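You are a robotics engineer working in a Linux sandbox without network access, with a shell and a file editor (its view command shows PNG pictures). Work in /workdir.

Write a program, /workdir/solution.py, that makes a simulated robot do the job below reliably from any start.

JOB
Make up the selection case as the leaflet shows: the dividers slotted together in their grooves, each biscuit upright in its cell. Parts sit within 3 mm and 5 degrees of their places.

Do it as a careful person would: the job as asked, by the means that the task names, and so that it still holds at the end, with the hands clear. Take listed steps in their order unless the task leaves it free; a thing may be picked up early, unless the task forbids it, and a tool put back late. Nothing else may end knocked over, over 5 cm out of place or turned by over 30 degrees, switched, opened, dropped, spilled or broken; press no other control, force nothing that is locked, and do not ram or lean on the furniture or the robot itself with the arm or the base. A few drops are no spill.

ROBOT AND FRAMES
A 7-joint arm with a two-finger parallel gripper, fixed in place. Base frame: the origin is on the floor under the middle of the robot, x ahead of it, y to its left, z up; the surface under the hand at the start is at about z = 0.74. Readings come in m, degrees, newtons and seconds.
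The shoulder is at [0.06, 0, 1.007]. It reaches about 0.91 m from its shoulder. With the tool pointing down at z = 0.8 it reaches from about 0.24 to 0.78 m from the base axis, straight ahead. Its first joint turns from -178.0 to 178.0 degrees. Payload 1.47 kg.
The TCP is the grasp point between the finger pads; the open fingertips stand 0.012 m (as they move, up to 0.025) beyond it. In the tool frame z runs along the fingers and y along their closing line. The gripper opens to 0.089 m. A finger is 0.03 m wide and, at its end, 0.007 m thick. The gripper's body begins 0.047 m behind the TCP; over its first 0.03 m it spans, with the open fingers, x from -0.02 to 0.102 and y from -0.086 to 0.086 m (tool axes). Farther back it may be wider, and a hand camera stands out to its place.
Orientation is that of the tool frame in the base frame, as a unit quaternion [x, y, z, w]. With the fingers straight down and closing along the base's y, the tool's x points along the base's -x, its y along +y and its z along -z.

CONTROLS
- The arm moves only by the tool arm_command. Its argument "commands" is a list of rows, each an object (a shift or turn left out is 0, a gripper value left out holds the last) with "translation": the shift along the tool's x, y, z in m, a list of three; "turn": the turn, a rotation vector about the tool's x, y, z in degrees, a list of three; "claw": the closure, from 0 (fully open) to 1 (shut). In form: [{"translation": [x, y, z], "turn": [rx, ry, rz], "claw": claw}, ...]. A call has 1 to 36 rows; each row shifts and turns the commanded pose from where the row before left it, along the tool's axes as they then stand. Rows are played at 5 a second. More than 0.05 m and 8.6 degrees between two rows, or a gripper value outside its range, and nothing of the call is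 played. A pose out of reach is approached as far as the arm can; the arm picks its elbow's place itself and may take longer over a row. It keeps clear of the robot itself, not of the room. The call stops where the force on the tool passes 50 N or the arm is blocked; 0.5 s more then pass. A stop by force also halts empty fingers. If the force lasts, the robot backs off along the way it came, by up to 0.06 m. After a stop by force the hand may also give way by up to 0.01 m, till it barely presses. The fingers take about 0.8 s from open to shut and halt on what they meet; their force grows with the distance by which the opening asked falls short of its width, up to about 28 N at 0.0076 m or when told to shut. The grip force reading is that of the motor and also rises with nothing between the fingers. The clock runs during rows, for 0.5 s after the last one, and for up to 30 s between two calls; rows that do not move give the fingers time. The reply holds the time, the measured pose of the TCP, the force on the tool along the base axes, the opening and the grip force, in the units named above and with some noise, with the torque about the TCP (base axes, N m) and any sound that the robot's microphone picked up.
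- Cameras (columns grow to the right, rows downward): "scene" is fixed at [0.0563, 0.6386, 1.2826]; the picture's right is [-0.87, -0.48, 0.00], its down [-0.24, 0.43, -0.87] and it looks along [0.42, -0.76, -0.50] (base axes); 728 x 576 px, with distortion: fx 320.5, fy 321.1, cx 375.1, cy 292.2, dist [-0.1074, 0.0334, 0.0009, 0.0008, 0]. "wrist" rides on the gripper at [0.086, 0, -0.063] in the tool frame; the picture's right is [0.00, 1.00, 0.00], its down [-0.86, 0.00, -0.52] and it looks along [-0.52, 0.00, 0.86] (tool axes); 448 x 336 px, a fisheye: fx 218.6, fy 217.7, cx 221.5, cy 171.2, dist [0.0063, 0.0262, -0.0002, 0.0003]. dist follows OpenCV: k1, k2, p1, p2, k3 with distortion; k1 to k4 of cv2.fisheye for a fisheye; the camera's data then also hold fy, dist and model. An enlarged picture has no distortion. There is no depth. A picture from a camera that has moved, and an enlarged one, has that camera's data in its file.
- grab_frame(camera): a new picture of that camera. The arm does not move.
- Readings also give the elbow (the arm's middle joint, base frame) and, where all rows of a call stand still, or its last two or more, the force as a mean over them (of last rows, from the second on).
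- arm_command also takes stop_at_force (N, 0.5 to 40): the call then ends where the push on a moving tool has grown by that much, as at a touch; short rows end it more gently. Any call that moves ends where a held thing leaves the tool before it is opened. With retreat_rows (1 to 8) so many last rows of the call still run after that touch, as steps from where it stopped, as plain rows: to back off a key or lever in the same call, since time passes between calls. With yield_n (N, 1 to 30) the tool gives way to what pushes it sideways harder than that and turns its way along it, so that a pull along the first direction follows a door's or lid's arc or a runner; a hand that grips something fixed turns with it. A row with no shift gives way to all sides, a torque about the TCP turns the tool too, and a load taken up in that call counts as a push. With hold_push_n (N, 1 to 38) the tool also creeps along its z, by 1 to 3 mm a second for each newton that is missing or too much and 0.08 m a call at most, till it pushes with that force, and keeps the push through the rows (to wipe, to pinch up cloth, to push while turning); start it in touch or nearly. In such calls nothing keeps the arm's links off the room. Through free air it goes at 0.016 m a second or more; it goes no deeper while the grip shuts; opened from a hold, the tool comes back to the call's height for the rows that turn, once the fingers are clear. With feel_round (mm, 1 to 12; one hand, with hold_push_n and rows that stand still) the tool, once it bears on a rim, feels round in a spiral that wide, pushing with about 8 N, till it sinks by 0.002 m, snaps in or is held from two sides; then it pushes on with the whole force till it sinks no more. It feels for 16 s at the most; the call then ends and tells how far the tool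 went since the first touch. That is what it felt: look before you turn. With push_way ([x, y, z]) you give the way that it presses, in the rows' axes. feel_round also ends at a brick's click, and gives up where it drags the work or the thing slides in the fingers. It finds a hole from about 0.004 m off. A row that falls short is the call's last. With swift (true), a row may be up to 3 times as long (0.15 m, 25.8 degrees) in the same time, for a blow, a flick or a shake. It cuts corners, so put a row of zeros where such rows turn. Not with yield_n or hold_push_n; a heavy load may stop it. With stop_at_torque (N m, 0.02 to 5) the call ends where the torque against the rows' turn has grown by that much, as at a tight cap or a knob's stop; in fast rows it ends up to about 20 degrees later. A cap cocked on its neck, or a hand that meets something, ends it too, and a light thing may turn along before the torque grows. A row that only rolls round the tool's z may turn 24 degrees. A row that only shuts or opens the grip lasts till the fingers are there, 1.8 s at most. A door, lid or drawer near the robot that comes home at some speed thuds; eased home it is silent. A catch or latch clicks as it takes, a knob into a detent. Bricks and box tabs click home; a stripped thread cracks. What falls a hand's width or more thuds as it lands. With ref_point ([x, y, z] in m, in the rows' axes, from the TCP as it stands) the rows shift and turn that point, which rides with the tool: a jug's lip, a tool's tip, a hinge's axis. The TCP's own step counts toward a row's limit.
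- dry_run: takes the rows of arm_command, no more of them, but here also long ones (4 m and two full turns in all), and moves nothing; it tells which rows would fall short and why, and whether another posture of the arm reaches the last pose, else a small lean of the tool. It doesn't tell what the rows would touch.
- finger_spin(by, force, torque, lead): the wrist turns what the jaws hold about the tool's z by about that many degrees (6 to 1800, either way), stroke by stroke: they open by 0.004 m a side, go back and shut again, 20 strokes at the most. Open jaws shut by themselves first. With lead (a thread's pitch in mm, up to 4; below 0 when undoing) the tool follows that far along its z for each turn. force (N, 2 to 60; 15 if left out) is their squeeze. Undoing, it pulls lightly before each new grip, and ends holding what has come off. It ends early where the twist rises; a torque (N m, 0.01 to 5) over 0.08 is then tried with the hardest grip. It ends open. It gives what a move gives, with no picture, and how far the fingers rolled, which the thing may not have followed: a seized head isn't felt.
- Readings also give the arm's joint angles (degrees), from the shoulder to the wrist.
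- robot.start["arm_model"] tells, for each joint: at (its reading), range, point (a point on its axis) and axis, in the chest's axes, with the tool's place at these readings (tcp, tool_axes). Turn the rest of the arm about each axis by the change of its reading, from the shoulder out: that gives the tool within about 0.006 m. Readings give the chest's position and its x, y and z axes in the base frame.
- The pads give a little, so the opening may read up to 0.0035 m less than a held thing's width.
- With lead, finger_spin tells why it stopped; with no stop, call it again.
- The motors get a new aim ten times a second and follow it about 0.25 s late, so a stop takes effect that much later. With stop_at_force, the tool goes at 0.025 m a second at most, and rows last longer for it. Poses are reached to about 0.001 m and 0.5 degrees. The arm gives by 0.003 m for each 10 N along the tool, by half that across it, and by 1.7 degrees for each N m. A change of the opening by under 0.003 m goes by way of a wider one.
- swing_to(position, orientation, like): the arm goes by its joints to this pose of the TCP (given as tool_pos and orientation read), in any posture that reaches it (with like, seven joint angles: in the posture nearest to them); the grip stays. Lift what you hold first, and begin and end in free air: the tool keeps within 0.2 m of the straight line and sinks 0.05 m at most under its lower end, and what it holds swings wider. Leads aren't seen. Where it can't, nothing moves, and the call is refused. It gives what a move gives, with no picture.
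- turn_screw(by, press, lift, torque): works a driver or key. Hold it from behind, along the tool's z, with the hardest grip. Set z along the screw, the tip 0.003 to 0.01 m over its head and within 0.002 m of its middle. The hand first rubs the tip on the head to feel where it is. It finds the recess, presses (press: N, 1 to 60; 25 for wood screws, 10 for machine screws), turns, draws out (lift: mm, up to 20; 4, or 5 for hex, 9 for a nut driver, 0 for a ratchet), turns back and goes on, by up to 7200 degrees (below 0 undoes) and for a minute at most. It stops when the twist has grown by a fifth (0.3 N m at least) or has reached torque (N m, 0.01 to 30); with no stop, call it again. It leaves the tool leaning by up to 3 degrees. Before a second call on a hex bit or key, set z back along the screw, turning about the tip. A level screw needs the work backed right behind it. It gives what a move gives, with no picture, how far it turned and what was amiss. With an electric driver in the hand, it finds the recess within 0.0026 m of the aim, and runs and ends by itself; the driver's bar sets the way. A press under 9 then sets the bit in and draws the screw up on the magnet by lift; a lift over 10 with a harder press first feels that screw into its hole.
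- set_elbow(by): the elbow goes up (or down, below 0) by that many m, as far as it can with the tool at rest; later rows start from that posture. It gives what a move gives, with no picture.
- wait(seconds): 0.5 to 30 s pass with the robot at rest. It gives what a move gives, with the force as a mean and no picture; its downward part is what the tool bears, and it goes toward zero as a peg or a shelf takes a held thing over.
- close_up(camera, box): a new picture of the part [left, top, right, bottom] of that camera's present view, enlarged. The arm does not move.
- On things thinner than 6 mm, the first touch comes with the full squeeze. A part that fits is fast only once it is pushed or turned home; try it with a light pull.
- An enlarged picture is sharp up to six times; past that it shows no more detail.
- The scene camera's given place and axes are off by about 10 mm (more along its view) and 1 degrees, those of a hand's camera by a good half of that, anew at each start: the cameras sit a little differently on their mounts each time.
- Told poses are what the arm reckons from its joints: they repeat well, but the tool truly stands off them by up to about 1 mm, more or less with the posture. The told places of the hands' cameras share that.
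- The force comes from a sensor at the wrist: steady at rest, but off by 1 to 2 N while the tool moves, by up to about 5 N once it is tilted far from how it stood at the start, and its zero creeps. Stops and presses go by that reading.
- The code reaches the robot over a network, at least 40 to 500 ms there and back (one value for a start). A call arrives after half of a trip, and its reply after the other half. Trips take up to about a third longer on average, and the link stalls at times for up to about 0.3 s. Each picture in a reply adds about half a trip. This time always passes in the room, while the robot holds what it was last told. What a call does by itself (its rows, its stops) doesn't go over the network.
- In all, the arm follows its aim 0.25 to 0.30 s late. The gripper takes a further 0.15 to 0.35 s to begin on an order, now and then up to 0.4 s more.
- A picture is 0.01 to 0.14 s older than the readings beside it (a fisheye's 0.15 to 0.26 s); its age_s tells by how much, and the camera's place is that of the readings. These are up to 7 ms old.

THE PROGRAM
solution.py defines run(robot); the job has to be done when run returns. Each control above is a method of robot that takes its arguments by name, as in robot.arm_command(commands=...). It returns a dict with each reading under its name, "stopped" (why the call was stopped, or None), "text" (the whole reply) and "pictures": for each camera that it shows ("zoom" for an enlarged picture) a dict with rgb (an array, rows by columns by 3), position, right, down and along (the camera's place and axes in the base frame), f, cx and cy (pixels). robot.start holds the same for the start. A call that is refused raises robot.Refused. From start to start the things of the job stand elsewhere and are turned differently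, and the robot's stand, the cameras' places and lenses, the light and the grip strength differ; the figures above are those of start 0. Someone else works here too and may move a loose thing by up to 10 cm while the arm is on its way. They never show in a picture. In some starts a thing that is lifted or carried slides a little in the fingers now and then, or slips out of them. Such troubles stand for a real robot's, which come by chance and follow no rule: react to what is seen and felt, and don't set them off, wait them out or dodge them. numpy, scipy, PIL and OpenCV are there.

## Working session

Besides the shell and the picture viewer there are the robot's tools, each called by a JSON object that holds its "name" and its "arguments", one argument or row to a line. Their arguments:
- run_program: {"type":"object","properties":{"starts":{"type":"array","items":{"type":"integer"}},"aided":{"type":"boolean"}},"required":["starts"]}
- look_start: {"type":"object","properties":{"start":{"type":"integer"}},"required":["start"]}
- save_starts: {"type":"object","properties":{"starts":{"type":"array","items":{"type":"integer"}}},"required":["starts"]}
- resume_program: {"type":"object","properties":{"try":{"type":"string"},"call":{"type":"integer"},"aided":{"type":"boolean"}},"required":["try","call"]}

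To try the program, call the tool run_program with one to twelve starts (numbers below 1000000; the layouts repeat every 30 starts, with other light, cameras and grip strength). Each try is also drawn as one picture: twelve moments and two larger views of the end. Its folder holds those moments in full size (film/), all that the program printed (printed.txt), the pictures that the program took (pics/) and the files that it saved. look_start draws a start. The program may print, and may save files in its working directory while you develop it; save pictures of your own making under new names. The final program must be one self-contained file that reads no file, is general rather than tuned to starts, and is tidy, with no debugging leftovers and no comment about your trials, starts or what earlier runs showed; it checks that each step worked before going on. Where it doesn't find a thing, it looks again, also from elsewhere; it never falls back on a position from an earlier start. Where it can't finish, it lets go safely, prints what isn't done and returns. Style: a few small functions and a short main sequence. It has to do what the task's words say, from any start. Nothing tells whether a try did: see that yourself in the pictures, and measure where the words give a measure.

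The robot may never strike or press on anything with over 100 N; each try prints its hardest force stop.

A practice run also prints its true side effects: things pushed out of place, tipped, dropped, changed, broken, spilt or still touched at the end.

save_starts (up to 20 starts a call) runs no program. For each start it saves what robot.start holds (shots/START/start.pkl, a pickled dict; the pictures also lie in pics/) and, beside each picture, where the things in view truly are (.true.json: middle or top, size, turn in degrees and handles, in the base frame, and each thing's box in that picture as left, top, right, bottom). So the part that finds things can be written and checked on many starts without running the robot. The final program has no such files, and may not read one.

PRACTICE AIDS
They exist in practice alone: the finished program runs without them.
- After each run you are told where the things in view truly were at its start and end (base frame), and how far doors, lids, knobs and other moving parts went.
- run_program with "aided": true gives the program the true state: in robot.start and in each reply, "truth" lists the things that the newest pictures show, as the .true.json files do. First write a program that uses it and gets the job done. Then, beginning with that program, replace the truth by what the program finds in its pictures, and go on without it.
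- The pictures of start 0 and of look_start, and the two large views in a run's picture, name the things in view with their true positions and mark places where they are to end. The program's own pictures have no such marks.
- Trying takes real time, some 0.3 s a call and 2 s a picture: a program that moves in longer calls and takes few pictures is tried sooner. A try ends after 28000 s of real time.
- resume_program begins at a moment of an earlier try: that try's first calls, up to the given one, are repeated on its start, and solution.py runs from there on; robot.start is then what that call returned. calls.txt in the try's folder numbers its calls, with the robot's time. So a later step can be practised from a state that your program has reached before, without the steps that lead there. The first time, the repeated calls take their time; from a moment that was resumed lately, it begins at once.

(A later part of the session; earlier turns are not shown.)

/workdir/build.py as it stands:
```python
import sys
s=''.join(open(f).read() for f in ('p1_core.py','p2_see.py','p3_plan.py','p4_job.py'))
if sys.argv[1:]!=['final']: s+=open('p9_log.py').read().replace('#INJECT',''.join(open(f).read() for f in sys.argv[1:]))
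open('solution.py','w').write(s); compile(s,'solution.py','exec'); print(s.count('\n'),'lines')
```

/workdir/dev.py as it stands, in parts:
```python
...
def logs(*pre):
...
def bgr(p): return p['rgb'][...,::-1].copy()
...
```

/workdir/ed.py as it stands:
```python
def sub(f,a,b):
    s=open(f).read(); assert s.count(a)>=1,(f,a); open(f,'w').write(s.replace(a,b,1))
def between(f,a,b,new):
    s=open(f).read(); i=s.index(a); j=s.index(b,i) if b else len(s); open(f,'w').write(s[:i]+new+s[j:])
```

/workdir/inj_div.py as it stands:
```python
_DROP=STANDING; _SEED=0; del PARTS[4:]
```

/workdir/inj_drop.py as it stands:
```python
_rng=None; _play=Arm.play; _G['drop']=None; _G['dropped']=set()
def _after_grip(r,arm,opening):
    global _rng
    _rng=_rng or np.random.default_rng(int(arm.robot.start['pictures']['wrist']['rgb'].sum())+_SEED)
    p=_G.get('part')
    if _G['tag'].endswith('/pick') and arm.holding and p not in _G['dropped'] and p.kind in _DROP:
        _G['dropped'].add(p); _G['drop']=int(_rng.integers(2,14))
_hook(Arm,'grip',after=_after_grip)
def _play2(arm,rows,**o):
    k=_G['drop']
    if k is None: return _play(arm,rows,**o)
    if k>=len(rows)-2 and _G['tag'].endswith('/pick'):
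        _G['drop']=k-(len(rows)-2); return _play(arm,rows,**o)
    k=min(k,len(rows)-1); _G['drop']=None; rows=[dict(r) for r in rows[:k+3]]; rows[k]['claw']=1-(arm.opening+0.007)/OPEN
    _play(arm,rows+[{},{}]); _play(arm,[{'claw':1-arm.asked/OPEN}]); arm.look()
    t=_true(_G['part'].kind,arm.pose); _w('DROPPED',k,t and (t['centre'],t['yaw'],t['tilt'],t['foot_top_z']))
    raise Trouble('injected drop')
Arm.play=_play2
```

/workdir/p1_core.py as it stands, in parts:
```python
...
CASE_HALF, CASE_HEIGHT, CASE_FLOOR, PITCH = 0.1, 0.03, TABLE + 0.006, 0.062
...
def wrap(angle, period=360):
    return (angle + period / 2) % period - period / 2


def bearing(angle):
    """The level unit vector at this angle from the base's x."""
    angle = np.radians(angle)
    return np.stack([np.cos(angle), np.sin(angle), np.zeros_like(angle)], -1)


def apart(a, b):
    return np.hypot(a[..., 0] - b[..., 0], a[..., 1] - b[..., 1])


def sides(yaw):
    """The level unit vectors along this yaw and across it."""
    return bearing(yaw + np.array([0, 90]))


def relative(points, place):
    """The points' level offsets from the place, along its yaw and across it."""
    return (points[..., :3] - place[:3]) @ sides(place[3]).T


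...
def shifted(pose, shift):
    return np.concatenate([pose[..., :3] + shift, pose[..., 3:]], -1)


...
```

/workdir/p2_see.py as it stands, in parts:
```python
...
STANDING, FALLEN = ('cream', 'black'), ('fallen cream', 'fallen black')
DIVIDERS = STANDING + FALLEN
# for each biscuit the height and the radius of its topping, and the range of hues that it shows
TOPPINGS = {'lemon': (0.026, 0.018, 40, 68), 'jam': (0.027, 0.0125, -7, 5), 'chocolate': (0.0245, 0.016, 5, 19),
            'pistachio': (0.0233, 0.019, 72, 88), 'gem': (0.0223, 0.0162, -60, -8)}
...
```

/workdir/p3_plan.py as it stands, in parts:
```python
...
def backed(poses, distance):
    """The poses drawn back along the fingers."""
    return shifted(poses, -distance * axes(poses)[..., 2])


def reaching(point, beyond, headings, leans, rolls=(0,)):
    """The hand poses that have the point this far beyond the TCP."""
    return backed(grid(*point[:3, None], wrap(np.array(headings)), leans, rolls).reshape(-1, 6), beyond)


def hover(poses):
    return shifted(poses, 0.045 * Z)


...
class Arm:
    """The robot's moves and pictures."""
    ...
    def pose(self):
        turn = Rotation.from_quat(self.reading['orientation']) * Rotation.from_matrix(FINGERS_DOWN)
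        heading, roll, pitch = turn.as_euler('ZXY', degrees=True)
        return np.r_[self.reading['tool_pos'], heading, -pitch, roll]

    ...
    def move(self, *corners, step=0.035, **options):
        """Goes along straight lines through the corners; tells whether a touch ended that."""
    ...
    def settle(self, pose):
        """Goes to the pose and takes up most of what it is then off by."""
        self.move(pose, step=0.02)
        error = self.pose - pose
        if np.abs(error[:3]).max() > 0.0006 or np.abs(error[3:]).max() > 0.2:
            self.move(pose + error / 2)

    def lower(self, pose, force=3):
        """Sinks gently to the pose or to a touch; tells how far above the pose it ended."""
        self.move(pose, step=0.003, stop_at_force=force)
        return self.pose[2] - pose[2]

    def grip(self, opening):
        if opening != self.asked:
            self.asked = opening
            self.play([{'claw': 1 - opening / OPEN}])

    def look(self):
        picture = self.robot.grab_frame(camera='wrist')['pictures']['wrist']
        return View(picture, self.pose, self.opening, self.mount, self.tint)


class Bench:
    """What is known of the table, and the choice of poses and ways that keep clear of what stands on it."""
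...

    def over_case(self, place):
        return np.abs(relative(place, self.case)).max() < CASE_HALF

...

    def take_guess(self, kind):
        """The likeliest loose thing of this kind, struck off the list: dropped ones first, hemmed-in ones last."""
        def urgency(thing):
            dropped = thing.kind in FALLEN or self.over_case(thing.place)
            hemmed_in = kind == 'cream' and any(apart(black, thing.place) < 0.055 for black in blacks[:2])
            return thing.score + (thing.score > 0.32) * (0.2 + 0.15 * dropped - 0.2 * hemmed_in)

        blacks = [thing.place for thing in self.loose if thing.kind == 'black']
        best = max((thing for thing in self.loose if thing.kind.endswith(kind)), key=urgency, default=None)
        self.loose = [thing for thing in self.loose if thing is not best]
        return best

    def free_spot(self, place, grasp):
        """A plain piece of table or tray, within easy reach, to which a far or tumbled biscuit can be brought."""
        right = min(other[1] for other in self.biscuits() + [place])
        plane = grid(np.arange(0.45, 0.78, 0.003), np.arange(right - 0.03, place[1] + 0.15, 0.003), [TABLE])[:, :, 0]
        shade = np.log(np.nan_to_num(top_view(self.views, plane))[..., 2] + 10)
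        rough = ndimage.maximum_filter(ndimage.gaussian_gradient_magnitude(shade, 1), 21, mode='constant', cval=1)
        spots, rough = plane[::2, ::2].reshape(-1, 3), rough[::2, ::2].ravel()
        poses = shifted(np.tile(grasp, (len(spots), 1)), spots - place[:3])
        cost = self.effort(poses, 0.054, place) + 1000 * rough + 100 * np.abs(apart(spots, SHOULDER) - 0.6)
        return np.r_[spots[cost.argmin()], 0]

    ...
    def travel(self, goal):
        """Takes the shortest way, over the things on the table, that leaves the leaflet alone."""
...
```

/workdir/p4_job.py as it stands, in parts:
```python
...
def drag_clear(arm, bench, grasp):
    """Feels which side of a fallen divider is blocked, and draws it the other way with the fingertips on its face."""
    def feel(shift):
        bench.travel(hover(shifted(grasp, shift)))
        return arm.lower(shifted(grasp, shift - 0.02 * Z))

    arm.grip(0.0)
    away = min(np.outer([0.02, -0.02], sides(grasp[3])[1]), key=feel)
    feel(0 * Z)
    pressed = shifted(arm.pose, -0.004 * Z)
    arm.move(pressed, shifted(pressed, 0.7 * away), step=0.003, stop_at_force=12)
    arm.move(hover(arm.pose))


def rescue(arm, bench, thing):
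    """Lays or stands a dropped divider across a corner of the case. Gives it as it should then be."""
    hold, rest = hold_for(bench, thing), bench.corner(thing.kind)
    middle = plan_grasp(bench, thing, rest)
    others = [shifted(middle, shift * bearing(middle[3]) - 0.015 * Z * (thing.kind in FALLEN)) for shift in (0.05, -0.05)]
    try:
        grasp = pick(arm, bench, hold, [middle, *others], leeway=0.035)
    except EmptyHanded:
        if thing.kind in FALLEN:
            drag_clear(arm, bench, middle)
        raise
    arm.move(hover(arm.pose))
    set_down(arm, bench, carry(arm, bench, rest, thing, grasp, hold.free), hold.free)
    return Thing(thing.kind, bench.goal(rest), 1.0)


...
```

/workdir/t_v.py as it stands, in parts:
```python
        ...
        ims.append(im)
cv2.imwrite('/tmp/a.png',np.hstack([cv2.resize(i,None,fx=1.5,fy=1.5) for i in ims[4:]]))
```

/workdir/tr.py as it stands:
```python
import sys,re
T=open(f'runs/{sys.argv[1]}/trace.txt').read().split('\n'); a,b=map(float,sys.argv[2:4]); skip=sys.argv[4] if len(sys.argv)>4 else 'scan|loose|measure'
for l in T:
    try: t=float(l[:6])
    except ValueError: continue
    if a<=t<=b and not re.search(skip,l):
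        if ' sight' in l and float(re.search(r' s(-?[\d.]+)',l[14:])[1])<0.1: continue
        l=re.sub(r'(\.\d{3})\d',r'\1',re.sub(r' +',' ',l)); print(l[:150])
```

```bash
cd /workdir && for s in 60 62 64 65 66 68 69 70; do tail -2 runs/020_start$s/trace.txt | head -1; done; tail -12 runs/020_start64/trace.txt | cut -c1-160; python3 tr.py 020_start65 50 250 | cut -c1-140; grep -h "top_to_left" runs/020_start65/trace.txt | cut -c1-80
```

```text
TypeError: <lambda>() got an unexpected keyword argument 'leeway'
TypeError: <lambda>() got an unexpected keyword argument 'leeway'
TypeError: <lambda>() got an unexpected keyword argument 'leeway'
TypeError: <lambda>() got an unexpected keyword argument 'leeway'
TypeError: <lambda>() got an unexpected keyword argument 'leeway'
TypeError: <lambda>() got an unexpected keyword argument 'leeway'
TypeError: <lambda>() got an unexpected keyword argument 'leeway'
TypeError: <lambda>() got an unexpected keyword argument 'leeway'
  File "solution.py", line 969, in bring
    return rescue(arm, bench, thing)
  File "solution.py", line 1083, in g
    try: r=fn(*a,**k)
           ~~^^^^^^^^
  File "solution.py", line 955, in rescue
    grasp = pick(arm, bench, hold, [middle, *others], leeway=0.035)
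  File "solution.py", line 1085, in g
    if after: after(r,*a,**k)
              ~~~~~^^^^^^^^^^
TypeError: <lambda>() got an unexpected keyword argument 'leeway'

 52.7 lower [-0.1 0.5 -0.1] [0.0, -0.2, 0.0]
 56.3 picked [ 0.468 0.462 0.782 83.352 -0.085 0.076] 0.004 21.9
 59.6 DROPPED 0 ([0.478, 0.457, 0.759], -97.0, 90, [0.757, 0.761])
 59.6 PRINT cream divider for place (0, 0.5): injected drop
 85.4 sight 13 fallen cream [ 0.477 0.457 0.760 83.075 ] s0.37 err [-0.3 0.7 3.7] dyaw 0.1 tilt 90
 85.4 top_to_left [ 0.477 0.457 0.760 263.075 ] {'tilt': 90, 'foot_top_z': [0.757, 0.761]}
 85.4 RESCUE
 94.2 lower [0.7 0. 7.3] [0.3, -0.2, 1.1]
 108.4 lower [ 0.1 -0.5 22.4] [0.9, -0.8, 1.0]
 121.4 lower [ 0.5 -0.4 22.4] [0.9, -0.7, 0.5]
 127.8 DRAG_CLEAR
 135.6 lower [ 0.2 0.1 15.9] [0.7, -0.7, 1.3]
 141.5 lower [ 0.3 0. 26.9] [0.4, -0.4, 1.0]
 147.3 lower [-0.8 0.1 23.9] [0.3, -0.7, 0.7]
 151.6 PRINT cream divider for place (0, 0.5): the fingers did not get hold of it
 176.9 sight 18 fallen cream [ 0.477 0.459 0.760 83.25 ] s0.35 err [0.3 0.2 3.4] dyaw 0.2 tilt 90
 176.9 top_to_left [ 0.477 0.459 0.760 263.25 ] {'tilt': 90, 'foot_top_z': [0.757, 0.761]}
 176.9 RESCUE
 185.7 lower [ 0.6 -0.1 7.6] [0.8, -0.8, 1.1]
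 198.4 lower [ 1.3 0.1 22.5] [0.4, -0.6, 1.2]
 211.3 lower [-0.3 0.3 22.6] [0.5, -1.0, 0.6]
 217.5 DRAG_CLEAR
 225.3 lower [ 0.1 0.7 16.2] [0.5, -0.9, 0.7]
 231.2 lower [ 0.6 -0.1 27.1] [0.6, -0.7, 0.7]
 237.1 lower [-0.3 -0.3 24.1] [0.3, -0.8, 0.4]
 241.4 PRINT cream divider for place (0, 0.5): the fingers did not get hold of it
  85.4   top_to_left [  0.4777   0.4577   0.7607 263.075 ] {'tilt': 90, 'foot_to
 176.9   top_to_left [  0.4773   0.4592   0.7604 263.25  ] {'tilt': 90, 'foot_to
 267.2   top_to_left [  0.4775   0.4606   0.7609 263.25  ] {'tilt': 90, 'foot_to
 359.4   top_to_left [  0.4768   0.4615   0.7594 263.275 ] {'tilt': 90, 'foot_to
 450.6   top_to_left [  0.4765   0.4618   0.7601 263.25  ] {'tilt': 90, 'foot_to
 542.1   top_to_left [  0.4758   0.4622   0.7604 263.225 ] {'tilt': 90, 'foot_to
 632.3   top_to_left [  0.4754   0.4636   0.7616 263.275 ] {'tilt': 90, 'foot_to
 722.7   top_to_left [  0.4756   0.4646   0.7596 263.325 ] {'tilt': 90, 'foot_to
 812.4   top_to_left [  0.4754   0.4651   0.7605 263.175 ] {'tilt': 90, 'foot_to
 903.2   top_to_left [  0.4748   0.4653   0.7598 263.15  ] {'tilt': 90, 'foot_to
 993.0   top_to_left [  0.4748   0.4671   0.7606 263.05  ] {'tilt': 90, 'foot_to
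1084.8   top_to_left [  0.4747   0.4683   0.7617 263.1   ] {'tilt': 90, 'foot_to
1177.1   top_to_left [  0.466    0.4698   0.7617 263.3   ] {'tilt': 90, 'foot_to
```

```bash
cd /workdir && sed -i 's/lambda r,a,\*x:_w(.  picked/lambda r,a,*x,**k:_w('"'"'  picked/' p9_log.py && grep -n "picked" p9_log.py && grep " 59.6" runs/020_start65/calls.txt; cat > inj_drag.py <<'E'
def run(robot):
    arm=Arm(robot); bench=Bench(arm); arm.asked=0.0
    def tr():
        arm.look(); T=[t for t in _G['truth'] if 'divider' in t['name'] and t['name'] in _N]; t=max(T,key=lambda t:t['tilt']); c=np.array(t['centre'])
        B=min((np.array(q['centre']) for q in T if q is not t),key=lambda q:apart(q,c)); h=wrap(t['yaw']-60,180)+60
        across=sides(h)[1]*np.sign(sides(h)[1]@(c-B)); return c,h,across,round((c-B)@across*1e3,1)
    arm.grip(0.033); bench.travel(np.array([0.5,0.35,0.98,90,0,0]))
    for off in (0.0,0.0015,0.003):
        c,h,across,gap=tr(); g=reaching(c+off*across,0.0247,[h],[0])[0]
        bench.travel(hover(g)); arm.settle(backed(g,0.02)); s=arm.lower(shifted(g,-0.006*Z),force=4)
        _print('probe',off,gap,'tip',round(arm.pose[2]-0.0247,4),'lat',round((arm.pose-g)[:3]@across,4)); bench.travel(shifted(g,0.1*Z))
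    for press,roll,step,opn,opt in ((0.004,0,0.003,0,{}),(0.008,0,0.003,0,{}),(0.004,15,0.003,0,{}),(0.004,0,0.02,0,{}),(0.004,0,0.003,0.008,{}),(0.008,0,0.003,0,dict(stop_at_force=15))):
        c,h,across,gap=tr(); sg=np.sign(across@sides(h)[1])
        g=reaching(c,0.0243,[h],[0],[-roll*sg])[0]
        bench.travel(hover(g)); arm.grip(opn)
        s=arm.lower(shifted(g,-0.005*Z)); arm.move(shifted(arm.pose,-press*Z)); f=arm.reading['ft_force']; p=arm.pose
        arm.move(shifted(arm.pose,0.008*across),step=step,**opt); f2=arm.reading['ft_force']; q=arm.pose
        bench.travel(shifted(g,0.12*Z)); arm.grip(0.06); c2,_,_,gap2=tr(); _print('drag',press,roll,step,opn,f,f2,'hand',round((q-p)[:3]@across*1e3,1),'moved',round((c2-c)@across*1e3,1),gap2)
E
python3 build.py inj_drag.py
```

```text
56:_hook(_g,'pick',after=lambda r,a,*x,**k:_w('  picked',r,a.opening,a.reading['grasp_force']))
25 59.6 s arm_command
1148 lines
```

{"name": "resume_program", "arguments": {
  "try": "020_start65",
  "call": 25,
  "aided": true
}}

```text
start 65: the program ran to its end; ended at 120 s after 34 calls; force stops 0; side effects: sel divider0 is still touched; picture: runs/021_start65/film.png
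truly, at the start (base frame, m): selection case middle [0.596, 0.208, 0.755], turned -90.0 degrees; cream divider middle [0.468, 0.462, 0.76], turned -97.0 degrees; cream divider middle [0.508, 0.457, 0.76], turned -97.0 degrees; black divider middle [0.548, 0.453, 0.76], turned -97.0 degrees; black divider middle [0.588, 0.448, 0.76], turned -97.0 degrees; iced gem middle [0.439, 0.187, 0.754], turned 117.0 degrees; chocolate cup middle [0.331, 0.026, 0.754], turned 0.0 degrees; pistachio macaron middle [0.852, -0.17, 0.754], turned -107.0 degrees; jam drop middle [0.563, -0.135, 0.757], turned -44.0 degrees; lemon round middle [0.69, -0.106, 0.757], turned -84.0 degrees; jam drop middle [0.363, 0.123, 0.754], turned 131.0 degrees; pistachio macaron middle [0.669, 0.03, 0.757], turned 11.0 degrees; chocolate cup middle [0.521, -0.009, 0.757], turned 5.0 degrees; iced gem middle [0.419, -0.05, 0.754], turned 12.0 degrees; baking tray middle [0.594, -0.045, 0.744], turned -90.0 degrees
truly, at the end (base frame, m): selection case middle [0.596, 0.208, 0.755], turned -90.0 degrees; cream divider middle [0.477, 0.459, 0.759], turned -97.0 degrees; cream divider middle [0.508, 0.457, 0.76], turned -97.0 degrees; black divider middle [0.548, 0.453, 0.76], turned -97.0 degrees; black divider middle [0.587, 0.448, 0.76], turned -97.0 degrees; iced gem middle [0.439, 0.187, 0.754], turned 117.0 degrees; pistachio macaron middle [0.852, -0.17, 0.754], turned -107.0 degrees; jam drop middle [0.563, -0.135, 0.757], turned -44.0 degrees; lemon round middle [0.69, -0.106, 0.757], turned -84.0 degrees; jam drop middle [0.363, 0.123, 0.754], turned 131.0 degrees; pistachio macaron middle [0.669, 0.03, 0.757], turned 11.0 degrees; chocolate cup middle [0.521, -0.009, 0.757], turned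 5.0 degrees; iced gem middle [0.419, -0.05, 0.754], turned 12.0 degrees; divider rack middle [0.528, 0.455, 0.748], turned -97.0 degrees; fuse cap middle [0.528, 0.611, 0.751], turned 90.0 degrees; timer knob middle [0.588, 0.611, 0.748], turned -50.0 degrees
probe 0.0 29.8 tip 0.7639 lat 0.0
probe 0.0015 29.8 tip 0.7644 lat -0.0003
probe 0.003 29.8 tip 0.7523 lat -0.0005
drag 0.004 0 0.003 0 [-0.3, -1.8, 5.6] [4.3, -0.4, 5.1] hand 5.1 moved 2.1 31.9
```

```bash
cd /workdir && tail -2 runs/021_start65/trace.txt | head -1; python3 - <<'E'
from ed import *
f='p3_plan.py'
between(f,'    def take_guess','    def free_spot','''    def take_guess(self, kind):
        """The likeliest loose thing of this kind, struck off the list: one on the case first, a hemmed-in one last."""
        def urgency(thing):
            on_case = self.over_case(thing.place, 0.07 * (kind in STANDING))
            neighbours = [other.place for other in self.loose if other.kind == HEMMED_BY.get(thing.kind)]
            hemmed_in = any(apart(neighbour, thing.place) < 0.055 for neighbour in neighbours[:2])
            return thing.score + (thing.score > 0.32) * (0.3 + 0.3 * on_case - 0.3 * hemmed_in)

        best = max((thing for thing in self.loose if thing.kind.endswith(kind)), key=urgency, default=None)
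        self.loose = [thing for thing in self.loose if thing is not best]
        return best

''')
sub(f,'''    def over_case(self, place):
        return np.abs(relative(place, self.case)).max() < CASE_HALF''','''    def over_case(self, place, margin=0):
        return np.abs(relative(place, self.case)).max() < CASE_HALF + margin''')
sub('p2_see.py',"DIVIDERS = STANDING + FALLEN\n","DIVIDERS = STANDING + FALLEN\nHEMMED_BY = {'cream': 'black', 'fallen cream': 'cream', 'fallen black': 'black'}\n")
f='p4_job.py'
sub(f,'''    others = [shifted(middle, shift * bearing(middle[3]) - 0.015 * Z * (thing.kind in FALLEN)) for shift in (0.05, -0.05)]
''','''    aside, deeper = [0.05, 0.0035] @ sides(middle[3]), -0.015 * Z * (thing.kind in FALLEN)
''')
sub(f,"[middle, *others], leeway","[middle, shifted(middle, deeper + aside), shifted(middle, deeper - aside)],\n                     leeway")
sub(f,"pressed = shifted(arm.pose, -0.004 * Z)","pressed = shifted(arm.pose, -0.003 * Z)")
sub(f,"0.7 * away","0.8 * away")
E
python3 build.py inj_div.py inj_drop.py
```

```text
<run_path>.Trouble: the arm fell short of its aim
1151 lines
```

{"name": "run_program", "arguments": {
  "starts": [60,62,64,65,66,68],
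  "aided": true
}}

```text
start 60: the program ran to its end; ended at 579 s after 353 calls; force stops 0; side effects: none; picture: runs/022_start60/film.png
truly, at the start (base frame, m): selection case middle [0.597, 0.047, 0.755], turned -98.0 degrees; cream divider middle [0.568, 0.287, 0.76], turned -66.0 degrees; cream divider middle [0.605, 0.303, 0.76], turned -66.0 degrees; black divider middle [0.641, 0.319, 0.76], turned -66.0 degrees; black divider middle [0.678, 0.335, 0.76], turned -66.0 degrees; iced gem middle [0.652, -0.277, 0.757], turned 69.0 degrees; chocolate cup middle [0.36, 0.091, 0.754], turned -144.0 degrees; pistachio macaron middle [0.786, -0.192, 0.754], turned 39.0 degrees; jam drop middle [0.329, -0.243, 0.754], turned 66.0 degrees; lemon round middle [0.82, -0.29, 0.754], turned -80.0 degrees; jam drop middle [0.529, -0.131, 0.757], turned -56.0 degrees; pistachio macaron middle [0.687, -0.13, 0.757], turned -33.0 degrees; chocolate cup middle [0.402, -0.166, 0.754], turned 4.0 degrees; iced gem middle [0.412, -0.012, 0.754], turned 157.0 degrees; fuse cap middle [0.528, 0.461, 0.751], turned 90.0 degrees; palm grip middle [0.468, 0.521, 0.753], turned 90.0 degrees
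truly, at the end (base frame, m): selection case middle [0.597, 0.045, 0.755], turned -97.0 degrees; cream divider middle [0.566, 0.049, 0.758], turned -97.0 degrees; cream divider middle [0.628, 0.041, 0.758], turned 83.0 degrees; black divider middle [0.601, 0.076, 0.758], turned -7.0 degrees; black divider middle [0.561, 0.176, 0.742], turned 3.0 degrees; iced gem middle [0.652, -0.277, 0.757], turned 69.0 degrees; chocolate cup middle [0.36, 0.091, 0.754], turned -144.0 degrees; pistachio macaron middle [0.786, -0.192, 0.754], turned 39.0 degrees; jam drop middle [0.329, -0.243, 0.754], turned 66.0 degrees; lemon round middle [0.82, -0.29, 0.754], turned -80.0 degrees; jam drop middle [0.529, -0.131, 0.757], turned -56.0 degrees; pistachio macaron middle [0.687, -0.13, 0.757], turned -33.0 degrees; chocolate cup middle [0.402, -0.166, 0.754], turned 4.0 degrees; iced gem middle [0.412, -0.012, 0.754], turned 157.0 degrees; baking tray middle [0.593, -0.202, 0.744], turned -90.0 degrees

start 62: the program ran to its end; ended at 584 s after 299 calls; force stops 0; side effects: none; picture: runs/022_start62/film.png
truly, at the start (base frame, m): selection case middle [0.611, 0.048, 0.755], turned -77.0 degrees; cream divider middle [0.566, 0.282, 0.76], turned -85.0 degrees; cream divider middle [0.605, 0.286, 0.76], turned -85.0 degrees; black divider middle [0.645, 0.289, 0.76], turned -85.0 degrees; black divider middle [0.685, 0.293, 0.76], turned -85.0 degrees; iced gem middle [0.369, -0.186, 0.754], turned -41.0 degrees; chocolate cup middle [0.398, -0.309, 0.754], turned -53.0 degrees; pistachio macaron middle [0.536, -0.273, 0.757], turned 110.0 degrees; jam drop middle [0.416, -0.095, 0.754], turned 74.0 degrees; lemon round middle [0.63, -0.284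, 0.757], turned -7.0 degrees; jam drop middle [0.856, -0.208, 0.754], turned 109.0 degrees; pistachio macaron middle [0.428, 0.125, 0.754], turned -31.0 degrees; chocolate cup middle [0.443, 0.034, 0.754], turned 13.0 degrees; iced gem middle [0.596, -0.198, 0.757], turned 102.0 degrees; baking tray middle [0.593, -0.202, 0.744], turned -90.0 degrees
truly, at the end (base frame, m): selection case middle [0.533, 0.088, 0.775], turned -79.0 degrees; cream divider middle [0.503, 0.082, 0.782], turned -79.0 degrees; cream divider middle [0.564, 0.094, 0.774], turned -80.0 degrees; black divider middle [0.528, 0.118, 0.781], turned -169.0 degrees; black divider middle [0.566, 0.196, 0.754], turned -150.0 degrees; iced gem middle [0.369, -0.186, 0.754], turned -41.0 degrees; chocolate cup middle [0.398, -0.309, 0.754], turned -53.0 degrees; pistachio macaron middle [0.536, -0.273, 0.757], turned 110.0 degrees; jam drop middle [0.416, -0.095, 0.754], turned 74.0 degrees; lemon round middle [0.63, -0.284, 0.757], turned -7.0 degrees; jam drop middle [0.856, -0.208, 0.754], turned 109.0 degrees; pistachio macaron middle [0.428, 0.125, 0.754], turned -32.0 degrees; chocolate cup middle [0.441, 0.035, 0.753], turned 13.0 degrees; iced gem middle [0.596, -0.198, 0.757], turned 102.0 degrees; baking tray middle [0.593, -0.202, 0.744], turned -90.0 degrees; selection leaflet middle [0.848, 0.055, 0.873], turned -90.0 degrees

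start 64: the program ran to its end; ended at 660 s after 369 calls; force stops 0; side effects: none; picture: runs/022_start64/film.png
truly, at the start (base frame, m): selection case middle [0.583, 0.085, 0.755], turned -89.0 degrees; cream divider middle [0.523, 0.304, 0.76], turned -60.0 degrees; cream divider middle [0.558, 0.324, 0.76], turned -60.0 degrees; black divider middle [0.593, 0.344, 0.76], turned -60.0 degrees; black divider middle [0.627, 0.364, 0.76], turned -60.0 degrees; iced gem middle [0.581, -0.158, 0.757], turned 78.0 degrees; chocolate cup middle [0.349, -0.233, 0.754], turned 18.0 degrees; pistachio macaron middle [0.649, -0.211, 0.757], turned 101.0 degrees; jam drop middle [0.57, -0.24, 0.757], turned 124.0 degrees; lemon round middle [0.764, -0.16, 0.754], turned 139.0 degrees; jam drop middle [0.383, 0.074, 0.754], turned 130.0 degrees; pistachio macaron middle [0.753, -0.279, 0.754], turned -117.0 degrees; chocolate cup middle [0.4, -0.012, 0.754], turned 108.0 degrees; iced gem middle [0.511, -0.17, 0.757], turned -15.0 degrees; baking tray middle [0.593, -0.152, 0.744], turned -90.0 degrees
truly, at the end (base frame, m): selection case middle [0.583, 0.085, 0.755], turned -89.0 degrees; cream divider middle [0.552, 0.084, 0.758], turned -89.0 degrees; cream divider middle [0.614, 0.086, 0.758], turned 91.0 degrees; black divider middle [0.583, 0.116, 0.758], turned -179.0 degrees; black divider middle [0.584, 0.054, 0.758], turned 1.0 degrees; iced gem middle [0.581, -0.158, 0.757], turned 78.0 degrees; chocolate cup middle [0.349, -0.233, 0.754], turned 18.0 degrees; pistachio macaron middle [0.649, -0.211, 0.757], turned 101.0 degrees; jam drop middle [0.57, -0.241, 0.757], turned 124.0 degrees; lemon round middle [0.764, -0.16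, 0.754], turned 139.0 degrees; jam drop middle [0.383, 0.074, 0.754], turned 130.0 degrees; pistachio macaron middle [0.753, -0.279, 0.754], turned -117.0 degrees; chocolate cup middle [0.4, -0.012, 0.754], turned 108.0 degrees; iced gem middle [0.511, -0.17, 0.757], turned -15.0 degrees; baking tray middle [0.593, -0.152, 0.744], turned -90.0 degrees; selection leaflet middle [0.846, 0.111, 0.873], turned -89.0 degrees

start 65: the program ran to its end; ended at 437 s after 207 calls; force stops 0; side effects: none; picture: runs/022_start65/film.png
truly, at the start (base frame, m): selection case middle [0.596, 0.208, 0.755], turned -90.0 degrees; cream divider middle [0.468, 0.462, 0.76], turned -97.0 degrees; cream divider middle [0.508, 0.457, 0.76], turned -97.0 degrees; black divider middle [0.548, 0.453, 0.76], turned -97.0 degrees; black divider middle [0.588, 0.448, 0.76], turned -97.0 degrees; iced gem middle [0.439, 0.187, 0.754], turned 117.0 degrees; chocolate cup middle [0.331, 0.026, 0.754], turned 0.0 degrees; pistachio macaron middle [0.852, -0.17, 0.754], turned -107.0 degrees; jam drop middle [0.563, -0.135, 0.757], turned -44.0 degrees; lemon round middle [0.69, -0.106, 0.757], turned -84.0 degrees; jam drop middle [0.363, 0.123, 0.754], turned 131.0 degrees; pistachio macaron middle [0.669, 0.03, 0.757], turned 11.0 degrees; chocolate cup middle [0.521, -0.009, 0.757], turned 5.0 degrees; iced gem middle [0.419, -0.05, 0.754], turned 12.0 degrees; baking tray middle [0.594, -0.045, 0.744], turned -90.0 degrees
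truly, at the end (base frame, m): selection case middle [0.596, 0.208, 0.755], turned -90.0 degrees; cream divider middle [0.565, 0.207, 0.758], turned -90.0 degrees; cream divider middle [0.55, 0.162, 0.772], turned 135.0 degrees; black divider middle [0.56, 0.131, 0.782], turned 135.0 degrees; black divider middle [0.584, 0.448, 0.76], turned -97.0 degrees; iced gem middle [0.439, 0.187, 0.754], turned 117.0 degrees; chocolate cup middle [0.331, 0.026, 0.754], turned 0.0 degrees; pistachio macaron middle [0.852, -0.17, 0.754], turned -107.0 degrees; jam drop middle [0.563, -0.135, 0.757], turned -44.0 degrees; lemon round middle [0.69, -0.106, 0.757], turned -84.0 degrees; jam drop middle [0.363, 0.123, 0.754], turned 131.0 degrees; pistachio macaron middle [0.669, 0.03, 0.757], turned 11.0 degrees; chocolate cup middle [0.521, -0.009, 0.757], turned 5.0 degrees; iced gem middle [0.419, -0.05, 0.754], turned 12.0 degrees; baking tray middle [0.594, -0.045, 0.744], turned -90.0 degrees

start 66: the program ran to its end; ended at 630 s after 356 calls; force stops 0; side effects: none; picture: runs/022_start66/film.png
truly, at the start (base frame, m): selection case middle [0.504, 0.156, 0.755], turned -90.0 degrees; cream divider middle [0.552, 0.373, 0.76], turned -71.0 degrees; cream divider middle [0.589, 0.386, 0.76], turned -71.0 degrees; black divider middle [0.627, 0.399, 0.76], turned -71.0 degrees; black divider middle [0.665, 0.412, 0.76], turned -71.0 degrees; iced gem middle [0.86, -0.156, 0.754], turned 12.0 degrees; chocolate cup middle [0.676, 0.221, 0.754], turned 126.0 degrees; pistachio macaron middle [0.672, -0.164, 0.757], turned 44.0 degrees; jam drop middle [0.532, -0.108, 0.757], turned -142.0 degrees; lemon round middle [0.777, -0.128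, 0.754], turned 124.0 degrees; jam drop middle [0.406, -0.119, 0.754], turned -163.0 degrees; pistachio macaron middle [0.431, -0.216, 0.754], turned -114.0 degrees; chocolate cup middle [0.614, -0.236, 0.754], turned 159.0 degrees; iced gem middle [0.396, -0.047, 0.754], turned -14.0 degrees; baking tray middle [0.593, -0.102, 0.744], turned -90.0 degrees; divider rack middle [0.608, 0.393, 0.748], turned -71.0 degrees
truly, at the end (base frame, m): selection case middle [0.504, 0.156, 0.755], turned -90.0 degrees; cream divider middle [0.535, 0.156, 0.758], turned -90.0 degrees; cream divider middle [0.473, 0.157, 0.758], turned -90.0 degrees; black divider middle [0.503, 0.125, 0.758], turned 180.0 degrees; black divider middle [0.504, 0.188, 0.758], turned 180.0 degrees; iced gem middle [0.86, -0.156, 0.754], turned 12.0 degrees; chocolate cup middle [0.676, 0.221, 0.754], turned 126.0 degrees; pistachio macaron middle [0.672, -0.164, 0.757], turned 44.0 degrees; jam drop middle [0.532, -0.108, 0.757], turned -142.0 degrees; lemon round middle [0.777, -0.128, 0.754], turned 124.0 degrees; jam drop middle [0.351, -0.092, 0.754], turned -164.0 degrees; pistachio macaron middle [0.431, -0.216, 0.754], turned -114.0 degrees; chocolate cup middle [0.614, -0.236, 0.754], turned 159.0 degrees; iced gem middle [0.396, -0.047, 0.754], turned -14.0 degrees; baking tray middle [0.593, -0.102, 0.744], turned -90.0 degrees

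start 68: the program ran to its end; ended at 661 s after 327 calls; force stops 0; side effects: none; picture: runs/022_start68/film.png
truly, at the start (base frame, m): selection case middle [0.499, 0.166, 0.755], turned -1.0 degrees; cream divider middle [0.572, 0.399, 0.76], turned -87.0 degrees; cream divider middle [0.612, 0.401, 0.76], turned -87.0 degrees; black divider middle [0.652, 0.402, 0.76], turned -87.0 degrees; black divider middle [0.692, 0.404, 0.76], turned -87.0 degrees; iced gem middle [0.361, -0.14, 0.754], turned 45.0 degrees; chocolate cup middle [0.576, -0.174, 0.757], turned -10.0 degrees; pistachio macaron middle [0.668, -0.053, 0.757], turned -175.0 degrees; jam drop middle [0.642, -0.179, 0.757], turned -66.0 degrees; lemon round middle [0.766, -0.235, 0.754], turned -168.0 degrees; jam drop middle [0.676, 0.105, 0.754], turned 20.0 degrees; pistachio macaron middle [0.552, -0.107, 0.757], turned 165.0 degrees; chocolate cup middle [0.44, -0.203, 0.754], turned 61.0 degrees; iced gem middle [0.817, -0.169, 0.754], turned -87.0 degrees; baking tray middle [0.593, -0.102, 0.744], turned -90.0 degrees
truly, at the end (base frame, m): selection case middle [0.499, 0.165, 0.755], turned -1.0 degrees; cream divider middle [0.499, 0.197, 0.758], turned 179.0 degrees; cream divider middle [0.498, 0.135, 0.758], turned 179.0 degrees; black divider middle [0.513, 0.197, 0.772], turned -90.0 degrees; black divider middle [0.53, 0.165, 0.758], turned -92.0 degrees; iced gem middle [0.361, -0.14, 0.754], turned 45.0 degrees; chocolate cup middle [0.576, -0.174, 0.757], turned -10.0 degrees; pistachio macaron middle [0.668, -0.053, 0.757], turned -175.0 degrees; jam drop middle [0.642, -0.179, 0.757], turned -66.0 degrees; lemon round middle [0.766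, -0.235, 0.754], turned -168.0 degrees; jam drop middle [0.676, 0.105, 0.754], turned 20.0 degrees; pistachio macaron middle [0.552, -0.107, 0.757], turned 165.0 degrees; chocolate cup middle [0.44, -0.203, 0.754], turned 61.0 degrees; iced gem middle [0.817, -0.169, 0.754], turned -87.0 degrees; baking tray middle [0.593, -0.102, 0.744], turned -90.0 degrees
```

```bash
cd /workdir && for s in 62 65; do echo == $s; grep "DROPPED\|PRINT\|INSTALL\|RESCUE\|SITS\|DRAG" runs/022_start$s/trace.txt | sed 's/  */ /g; s/divider for place//' | cut -c1-110; done
```

```text
== 62
 29.8 INSTALL ('cream', 0, 0.5, 0, 0.746)
 60.8 DROPPED 0 ([0.556, 0.276, 0.759], -85.0, 90, [0.757, 0.761])
 60.8 PRINT cream  (0, 0.5): injected drop
 90.7 RESCUE
 121.8 SITS True fallen cream [-0.7 -0.5 4.9] s0.44
 160.4 SITS True cream [-0.3 0.2 1. ] s0.48
 160.4 INSTALL ('cream', 0, -0.5, 0, 0.746)
 181.6 DROPPED 0 ([0.607, 0.271, 0.76], -85.0, 0, [0.748, 0.772])
 181.6 PRINT cream  (0, -0.5): injected drop
 245.5 SITS True cream [ 0.1 -0.1 1. ] s0.41
 245.5 INSTALL ('black', 0.5, 0, 90, 0.746)
 267.1 DROPPED 7 ([0.592, 0.158, 0.783], -134.0, 1, [0.769, 0.796])
 267.1 PRINT black  (0.5, 0): injected drop
 329.6 SITS True black [-0.5 -0.3 1.8] s0.41
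 329.6 INSTALL ('black', -0.5, 0, 90, 0.746)
 437.8 DROPPED 5 ([0.528, 0.118, 0.781], -169.0, 8, [0.758, 0.804])
 437.8 PRINT black  (-0.5, 0): injected drop
 579.4 PRINT black  (-0.5, 0): it is not to be found within reach
 579.4 PRINT Stopped: the biscuits cannot go in without the dividers
 583.8 PRINT Not done: black  (-0.5, 0)
== 65
 25.6 INSTALL ('cream', 0, 0.5, 0, 0.746)
 60.2 DROPPED 0 ([0.508, 0.457, 0.76], -97.0, 0, [0.748, 0.772])
 60.2 PRINT cream  (0, 0.5): injected drop
 120.8 SITS True cream [0.1 0.3 0.4] s0.38
 120.8 INSTALL ('cream', 0, -0.5, 0, 0.746)
 140.2 DROPPED 1 ([0.529, 0.426, 0.759], -97.0, 90, [0.757, 0.761])
 140.2 PRINT cream  (0, -0.5): injected drop
 165.8 RESCUE
 200.9 SITS True fallen cream [-0.4 -4. 4.4] s0.16
 226.2 PRINT cream  (0, -0.5): it slipped out of the fingers
 253.5 SITS True fallen cream [ 1.8 -3.5 1.8] s0.21
 277.5 PRINT cream  (0, -0.5): it slipped out of the fingers
 432.3 PRINT cream  (0, -0.5): it is not to be found within reach
 432.3 PRINT Stopped: the biscuits cannot go in without the dividers
 436.6 PRINT Not done: cream  (0, -0.5), black divider for place (0.5, 0), black divider for place (-0.5, 0)
```

```bash
cd /workdir && python3 tr.py 022_start62 329 440 'measure' | cut -c1-200; echo;  python3 tr.py 022_start65 160 330 'measure|scan' | cut -c1-140; cat > t_im.py <<'E'
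from dev import *
ims=[]
for a in sys.argv[1:]:
    r,idx=a.split(':'); L=logs(r)[r]
    for i in idx.split(','):
        p=min(L,key=lambda p:abs(p['time']-float(i[1:]))) if i[0]=='t' else L[int(i)]
        im=bgr(p); cv2.putText(im,'%s %d t%d'%(r[-2:],p['i'],p['time']),(5,20),0,0.6,(0,0,255),2); ims.append(im)
while len(ims)%3: ims.append(ims[0]*0)
cv2.imwrite('/tmp/a.png',np.vstack([np.hstack(ims[i:i+3]) for i in range(0,len(ims),3)]))
E
python3 t_im.py 022_start62:t420,t424,t438 022_start65:t165,t200,t253
```

```text
 329.6 tri 48 black [ 0.603 0.078 0.747 192.2 ] s0.41 err [-0.6 0.8 1.8] dyaw 0.2 tilt 0
 329.6 SITS True black [-0.5 -0.3 1.8] s0.41
 329.6 INSTALL ('black', -0.5, 0, 90, 0.746)
 334.1 sight 49 black [ 0.478 -0.191 0.748 -90.1 ] s0.28 err [-125.3 -269.6 2. ] dyaw 77.9 tilt 0
 336.3 tri 50 black [ 0.478 -0.190 0.74 -90.2 ] s0.12 err [-125.6 -268.9 -6. ] dyaw 77.8 tilt 0
 336.3 scan
 349.6 loose bla(0.48,-0.20)0.48 bla(0.89,0.60)0.36 bla(0.59,-0.30)0.34 bla(0.73,0.16)0.29 falen (0.58,0.16)0.27 falen (0.60,-0.08)0.24 falen (0.53,0.
 358.0 sight 55 black [ 0.478 -0.191 0.748 89.55 ] s0.20 err [-125.6 -269.5 2. ] dyaw 77.6 tilt 0
 360.3 tri 56 black [ 0.478 -0.191 0.74 89.55 ] s0.11 err [-125.5 -269. -6. ] dyaw 77.6 tilt 0
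 364.8 sight 57 black [ 0.606 -0.308 0.748 0.25 ] s0.31 err [ 2.2 -386.5 2. ] dyaw -11.8 tilt 0
 367.0 tri 58 black [ 0.607 -0.309 0.74 0.35 ] s0.33 err [ 3.3 -387. -6. ] dyaw -11.6 tilt 0
 371.6 scan
 388.5 loose bla(0.69,-0.20)0.30 bla(0.73,-0.05)0.28 bla(0.48,-0.19)0.24 bla(0.73,0.16)0.23 falen (0.58,0.16)0.56 falen (0.69,0.06)0.43 falen (0.63,-0
 417.1 sight 68 black [ 0.639 -0.039 0.748 11.75 ] s0.17 err [ 35.3 -117.9 2. ] dyaw -0.2 tilt 0
 419.4 tri 69 black [ 0.625 -0.043 0.74 12.25 ] s0.20 err [ 21.4 -121.6 -6. ] dyaw 0.2 tilt 0
 429.6 lower [0.2 0.1 0. ] [0.1, 0.2, -0.5]
 433.2 picked [ 0.625 -0.043 0.772 12.06 -0.228 0.024] 0.009 27.1
 437.8 DROPPED 5 ([0.528, 0.118, 0.781], -169.0, 8, [0.758, 0.804])
 437.8 PRINT black divider for place (-0.5, 0): injected drop
 437.8 scan

 165.8 sight 26 fallen cream [ 0.529 0.426 0.760 83.425 ] s0.32 err [0.2 0.4 3.5] dyaw 0.4 tilt 90
 165.8 top_to_left [ 0.529 0.426 0.760 263.425 ] {'tilt': 90, 'foot_top_z': [0.757, 0.761]}
 165.8 RESCUE
 173.7 lower [ 0.5 -0.1 0.5] [0.6, -0.7, 0.0]
 181.4 picked [ 0.529 0.426 0.782 83.352 0.161 0.009] 0.028 17.4
 190.4 SET_DOWN
 195.9 lower [ 0.4 0.4 18. ] [0.8, -0.4, 0.3]
 200.9 sight 29 fallen cream [ 0.550 0.161 0.774 135. ] s0.16 err [ 0.3 -1. 4.4] dyaw 0.0 tilt 90
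 200.9 top_to_left [ 0.550 0.161 0.774 135. ] {'tilt': 90, 'foot_top_z': [0.77, 0.774]}
 200.9 SITS True fallen cream [-0.4 -4. 4.4] s0.16
 210.9 lower [-6.8 -7.5 14.2] [0.4, -0.2, 3.6]
 220.1 picked [ 0.534 0.144 0.797 -44.922 0.209 45.415 ] 0.0 18.6
 226.2 PRINT cream divider for place (0, -0.5): it slipped out of the fingers
 242.7 loose cre(0.55,0.17)0.40 cre(0.64,0.20)0.22 cre(0.56,-0.26)0.15 cre(0.59,0.26)0.14 bla(0.59,0.45)0.55 bla(0.49,-0.04)0.43 bla(0.57,0.
 253.5 sight 36 fallen cream [ 0.549 0.162 0.771 -44.3 ] s0.21 err [-0.7 0.3 1.8] dyaw 0.7 tilt 90
 253.5 top_to_left [ 0.549 0.162 0.771 135.7 ] {'tilt': 90, 'foot_top_z': [0.77, 0.774]}
 253.5 SITS True fallen cream [ 1.8 -3.5 1.8] s0.21
 262.4 lower [-7.5 -8.1 13.7] [0.8, -0.6, 3.5]
 271.5 picked [ 0.533 0.145 0.796 136.185 -0.211 -45.223] 0.0 18.9
 277.5 PRINT cream divider for place (0, -0.5): it slipped out of the fingers
 290.4 loose cre(0.55,0.17)0.38 cre(0.64,0.20)0.22 cre(0.59,0.25)0.17 cre(0.69,0.10)0.15 bla(0.59,0.45)0.54 bla(0.49,-0.04)0.42 bla(0.57,0.1
 301.1 sight 43 fallen cream [ 0.549 0.163 0.771 -44.5 ] s0.13 err [-0.5 1. 1.8] dyaw 0.5 tilt 90
 309.6 sight 44 fallen cream [ 0.549 0.161 0.774 -43.05 ] s0.10 err [-0.3 -1. 4. ] dyaw 1.9 tilt 90
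```

View /tmp/a.png

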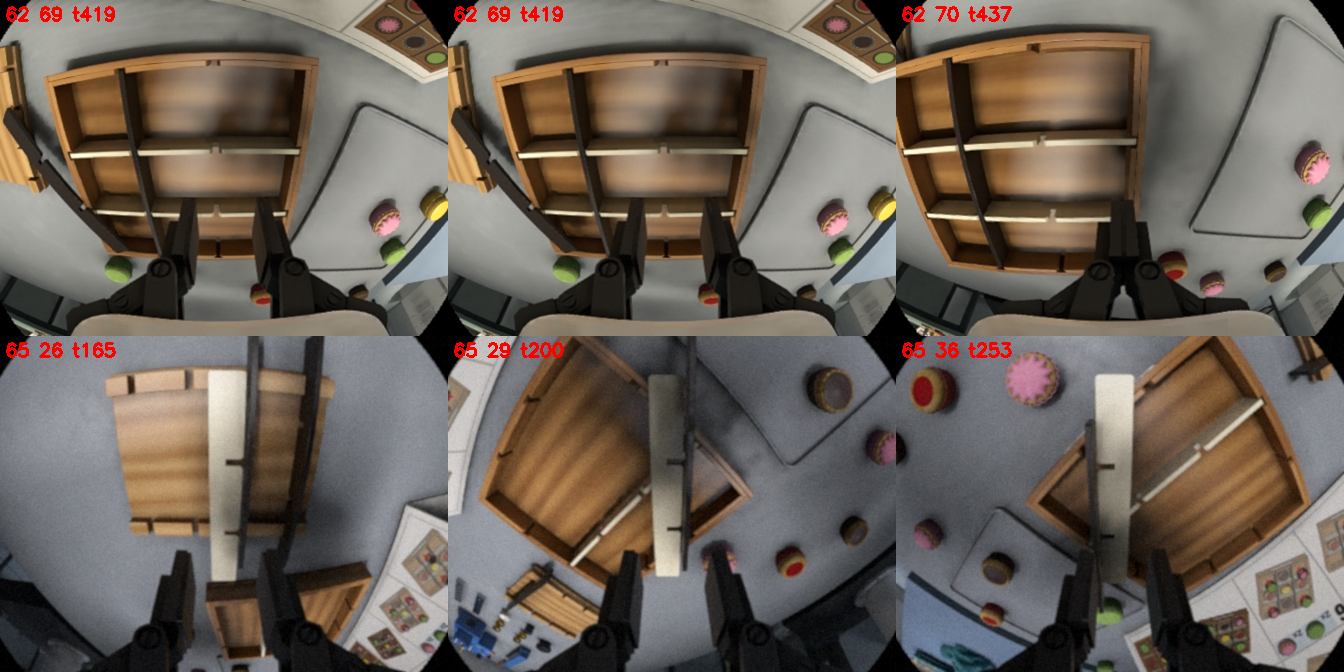

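```bash
cd /workdir && for s in 60 68; do echo == $s; grep "DROPPED\|PRINT\|RESCUE\|SITS\|DRAG" runs/022_start$s/trace.txt | grep -v injected | sed 's/  */ /g; s/divider for place//' | cut -c1-90 | tail -7; done; grep " sight.*fallen" runs/022_start62/trace.txt | awk '$1>388 && $1<417' | cut -c1-130;  grep " sight.*fallen.*tilt 9" runs/022_start60/trace.txt | tail -4| cut -c1-130; grep loose runs/022_start60/trace.txt | tail -3 | sed 's/bla([^ ]* //g'; grep " sight.*fallen.*tilt 9" runs/022_start68/trace.txt | tail -4| cut -c1-130; grep loose runs/022_start68/trace.txt | tail -3 | sed 's/bla([^ ]* //g'
```

```text
== 60
 351.5 DROPPED 2 ([0.615, 0.219, 0.756], -32.0, 84, [0.74, 0.773])
 406.6 SITS True black [-1.3 -0.6 -0.7] s0.44
 434.9 RESCUE
 450.6 DROPPED 3 ([0.561, 0.176, 0.742], 3.0, 90, [0.74, 0.744])
 575.6 PRINT black  (-0.5, 0): it is not to be found within reach
 575.6 PRINT Stopped: the biscuits cannot go in without the dividers
 578.5 PRINT Not done: black  (-0.5, 0)
== 68
 403.4 RESCUE
 440.7 SITS True black [0.1 0.4 0. ] s0.40
 474.5 SITS True black [ 1.5 -0.3 -0.5] s0.49
 496.7 DROPPED 7 ([0.53, 0.165, 0.758], -92.0, 0, [0.746, 0.77])
 655.7 PRINT black  (-0.5, 0): it is not to be found within reach
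 655.7 PRINT Stopped: the biscuits cannot go in without the dividers
 660.2 PRINT Not done: black  (-0.5, 0)
 396.8   sight 64 fallen black [ 0.5882  0.1599  0.74   38.75  ] s0.09 err [  6.2  -7.1 -16. ] dyaw -7.2 tilt 98
 402.3   sight 65 fallen black [  0.693    0.0626   0.748  -80.    ] s0.00 err [ 89.  -15.4   2. ] dyaw 88.0 tilt 0
 407.9   sight 66 fallen black [ 0.694 -0.195  0.748 90.   ] s0.00 err [  90. -273.    2.] dyaw 78.0 tilt 0
 410.7   sight 67 fallen black [ 0.7433 -0.0665  0.74   94.675 ] s0.01 err [ 139.3 -144.5   -6. ] dyaw 82.7 tilt 0
 502.0   sight 80 fallen black [ 0.6043  0.1561  0.74   -1.8   ] s-0.10 err [ 43.3 -19.9   0. ] dyaw -4.8 tilt 90
 511.5   sight 83 fallen black [ 0.7528  0.2343  0.775  87.875 ] s-0.10 err [191.8  58.3  35. ] dyaw 84.9 tilt 90
 540.2   sight 92 fallen black [ 0.5902  0.1565  0.74   -1.95  ] s0.01 err [ 29.2 -19.5   0. ] dyaw -5.0 tilt 90
 570.2   sight 99 fallen black [ 0.651   0.4844  0.748  90.    ] s0.00 err [ 90.  308.4   8. ] dyaw 87.0 tilt 90
 463.1 loose falen (0.56,0.18)0.34 falen (0.64,0.16)0.24 falen (0.60,0.35)0.19 falen (0.76,0.22)0.18
 494.6 loose falen (0.56,0.17)0.56 falen (0.52,0.05)0.23 falen (0.82,0.63)0.22 falen (0.59,-0.03)0.21
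 533.6 loose falen (0.56,0.17)0.34 falen (0.59,-0.03)0.31 falen (0.65,0.48)0.27 falen (0.52,0.05)0.26
 519.5   sight 70 fallen black [  0.408    0.1607   0.748  -90.    ] s0.00 err [-105.   -36.3  -22. ] dyaw 0.0 tilt 90
 594.8   sight 86 fallen black [ 0.6219  0.4847  0.775  -1.225 ] s-0.07 err [108.9 287.7   5. ] dyaw 88.8 tilt 90
 642.4   sight 98 fallen black [  0.5136   0.2      0.775  -91.125 ] s0.20 err [0.6 3.  5. ] dyaw -1.1 tilt 90
 646.9   sight 99 fallen black [ 0.5108  0.2797  0.7626 -3.875 ] s-0.05 err [-2.2 82.7 -7.4] dyaw 86.1 tilt 90
 510.3 loose falen (0.41,0.16)0.49 falen (0.66,0.33)0.22 falen (0.57,-0.20)0.22 falen (0.75,0.15)0.22
 560.2 loose falen (0.82,-0.28)0.23 falen (0.64,0.48)0.18 falen (0.70,0.60)0.17 falen (0.65,0.57)0.17
 609.1 loose falen (0.52,0.24)0.24 falen (0.49,0.29)0.17 falen (0.74,-0.30)0.14 falen (0.57,-0.21)0.13
```

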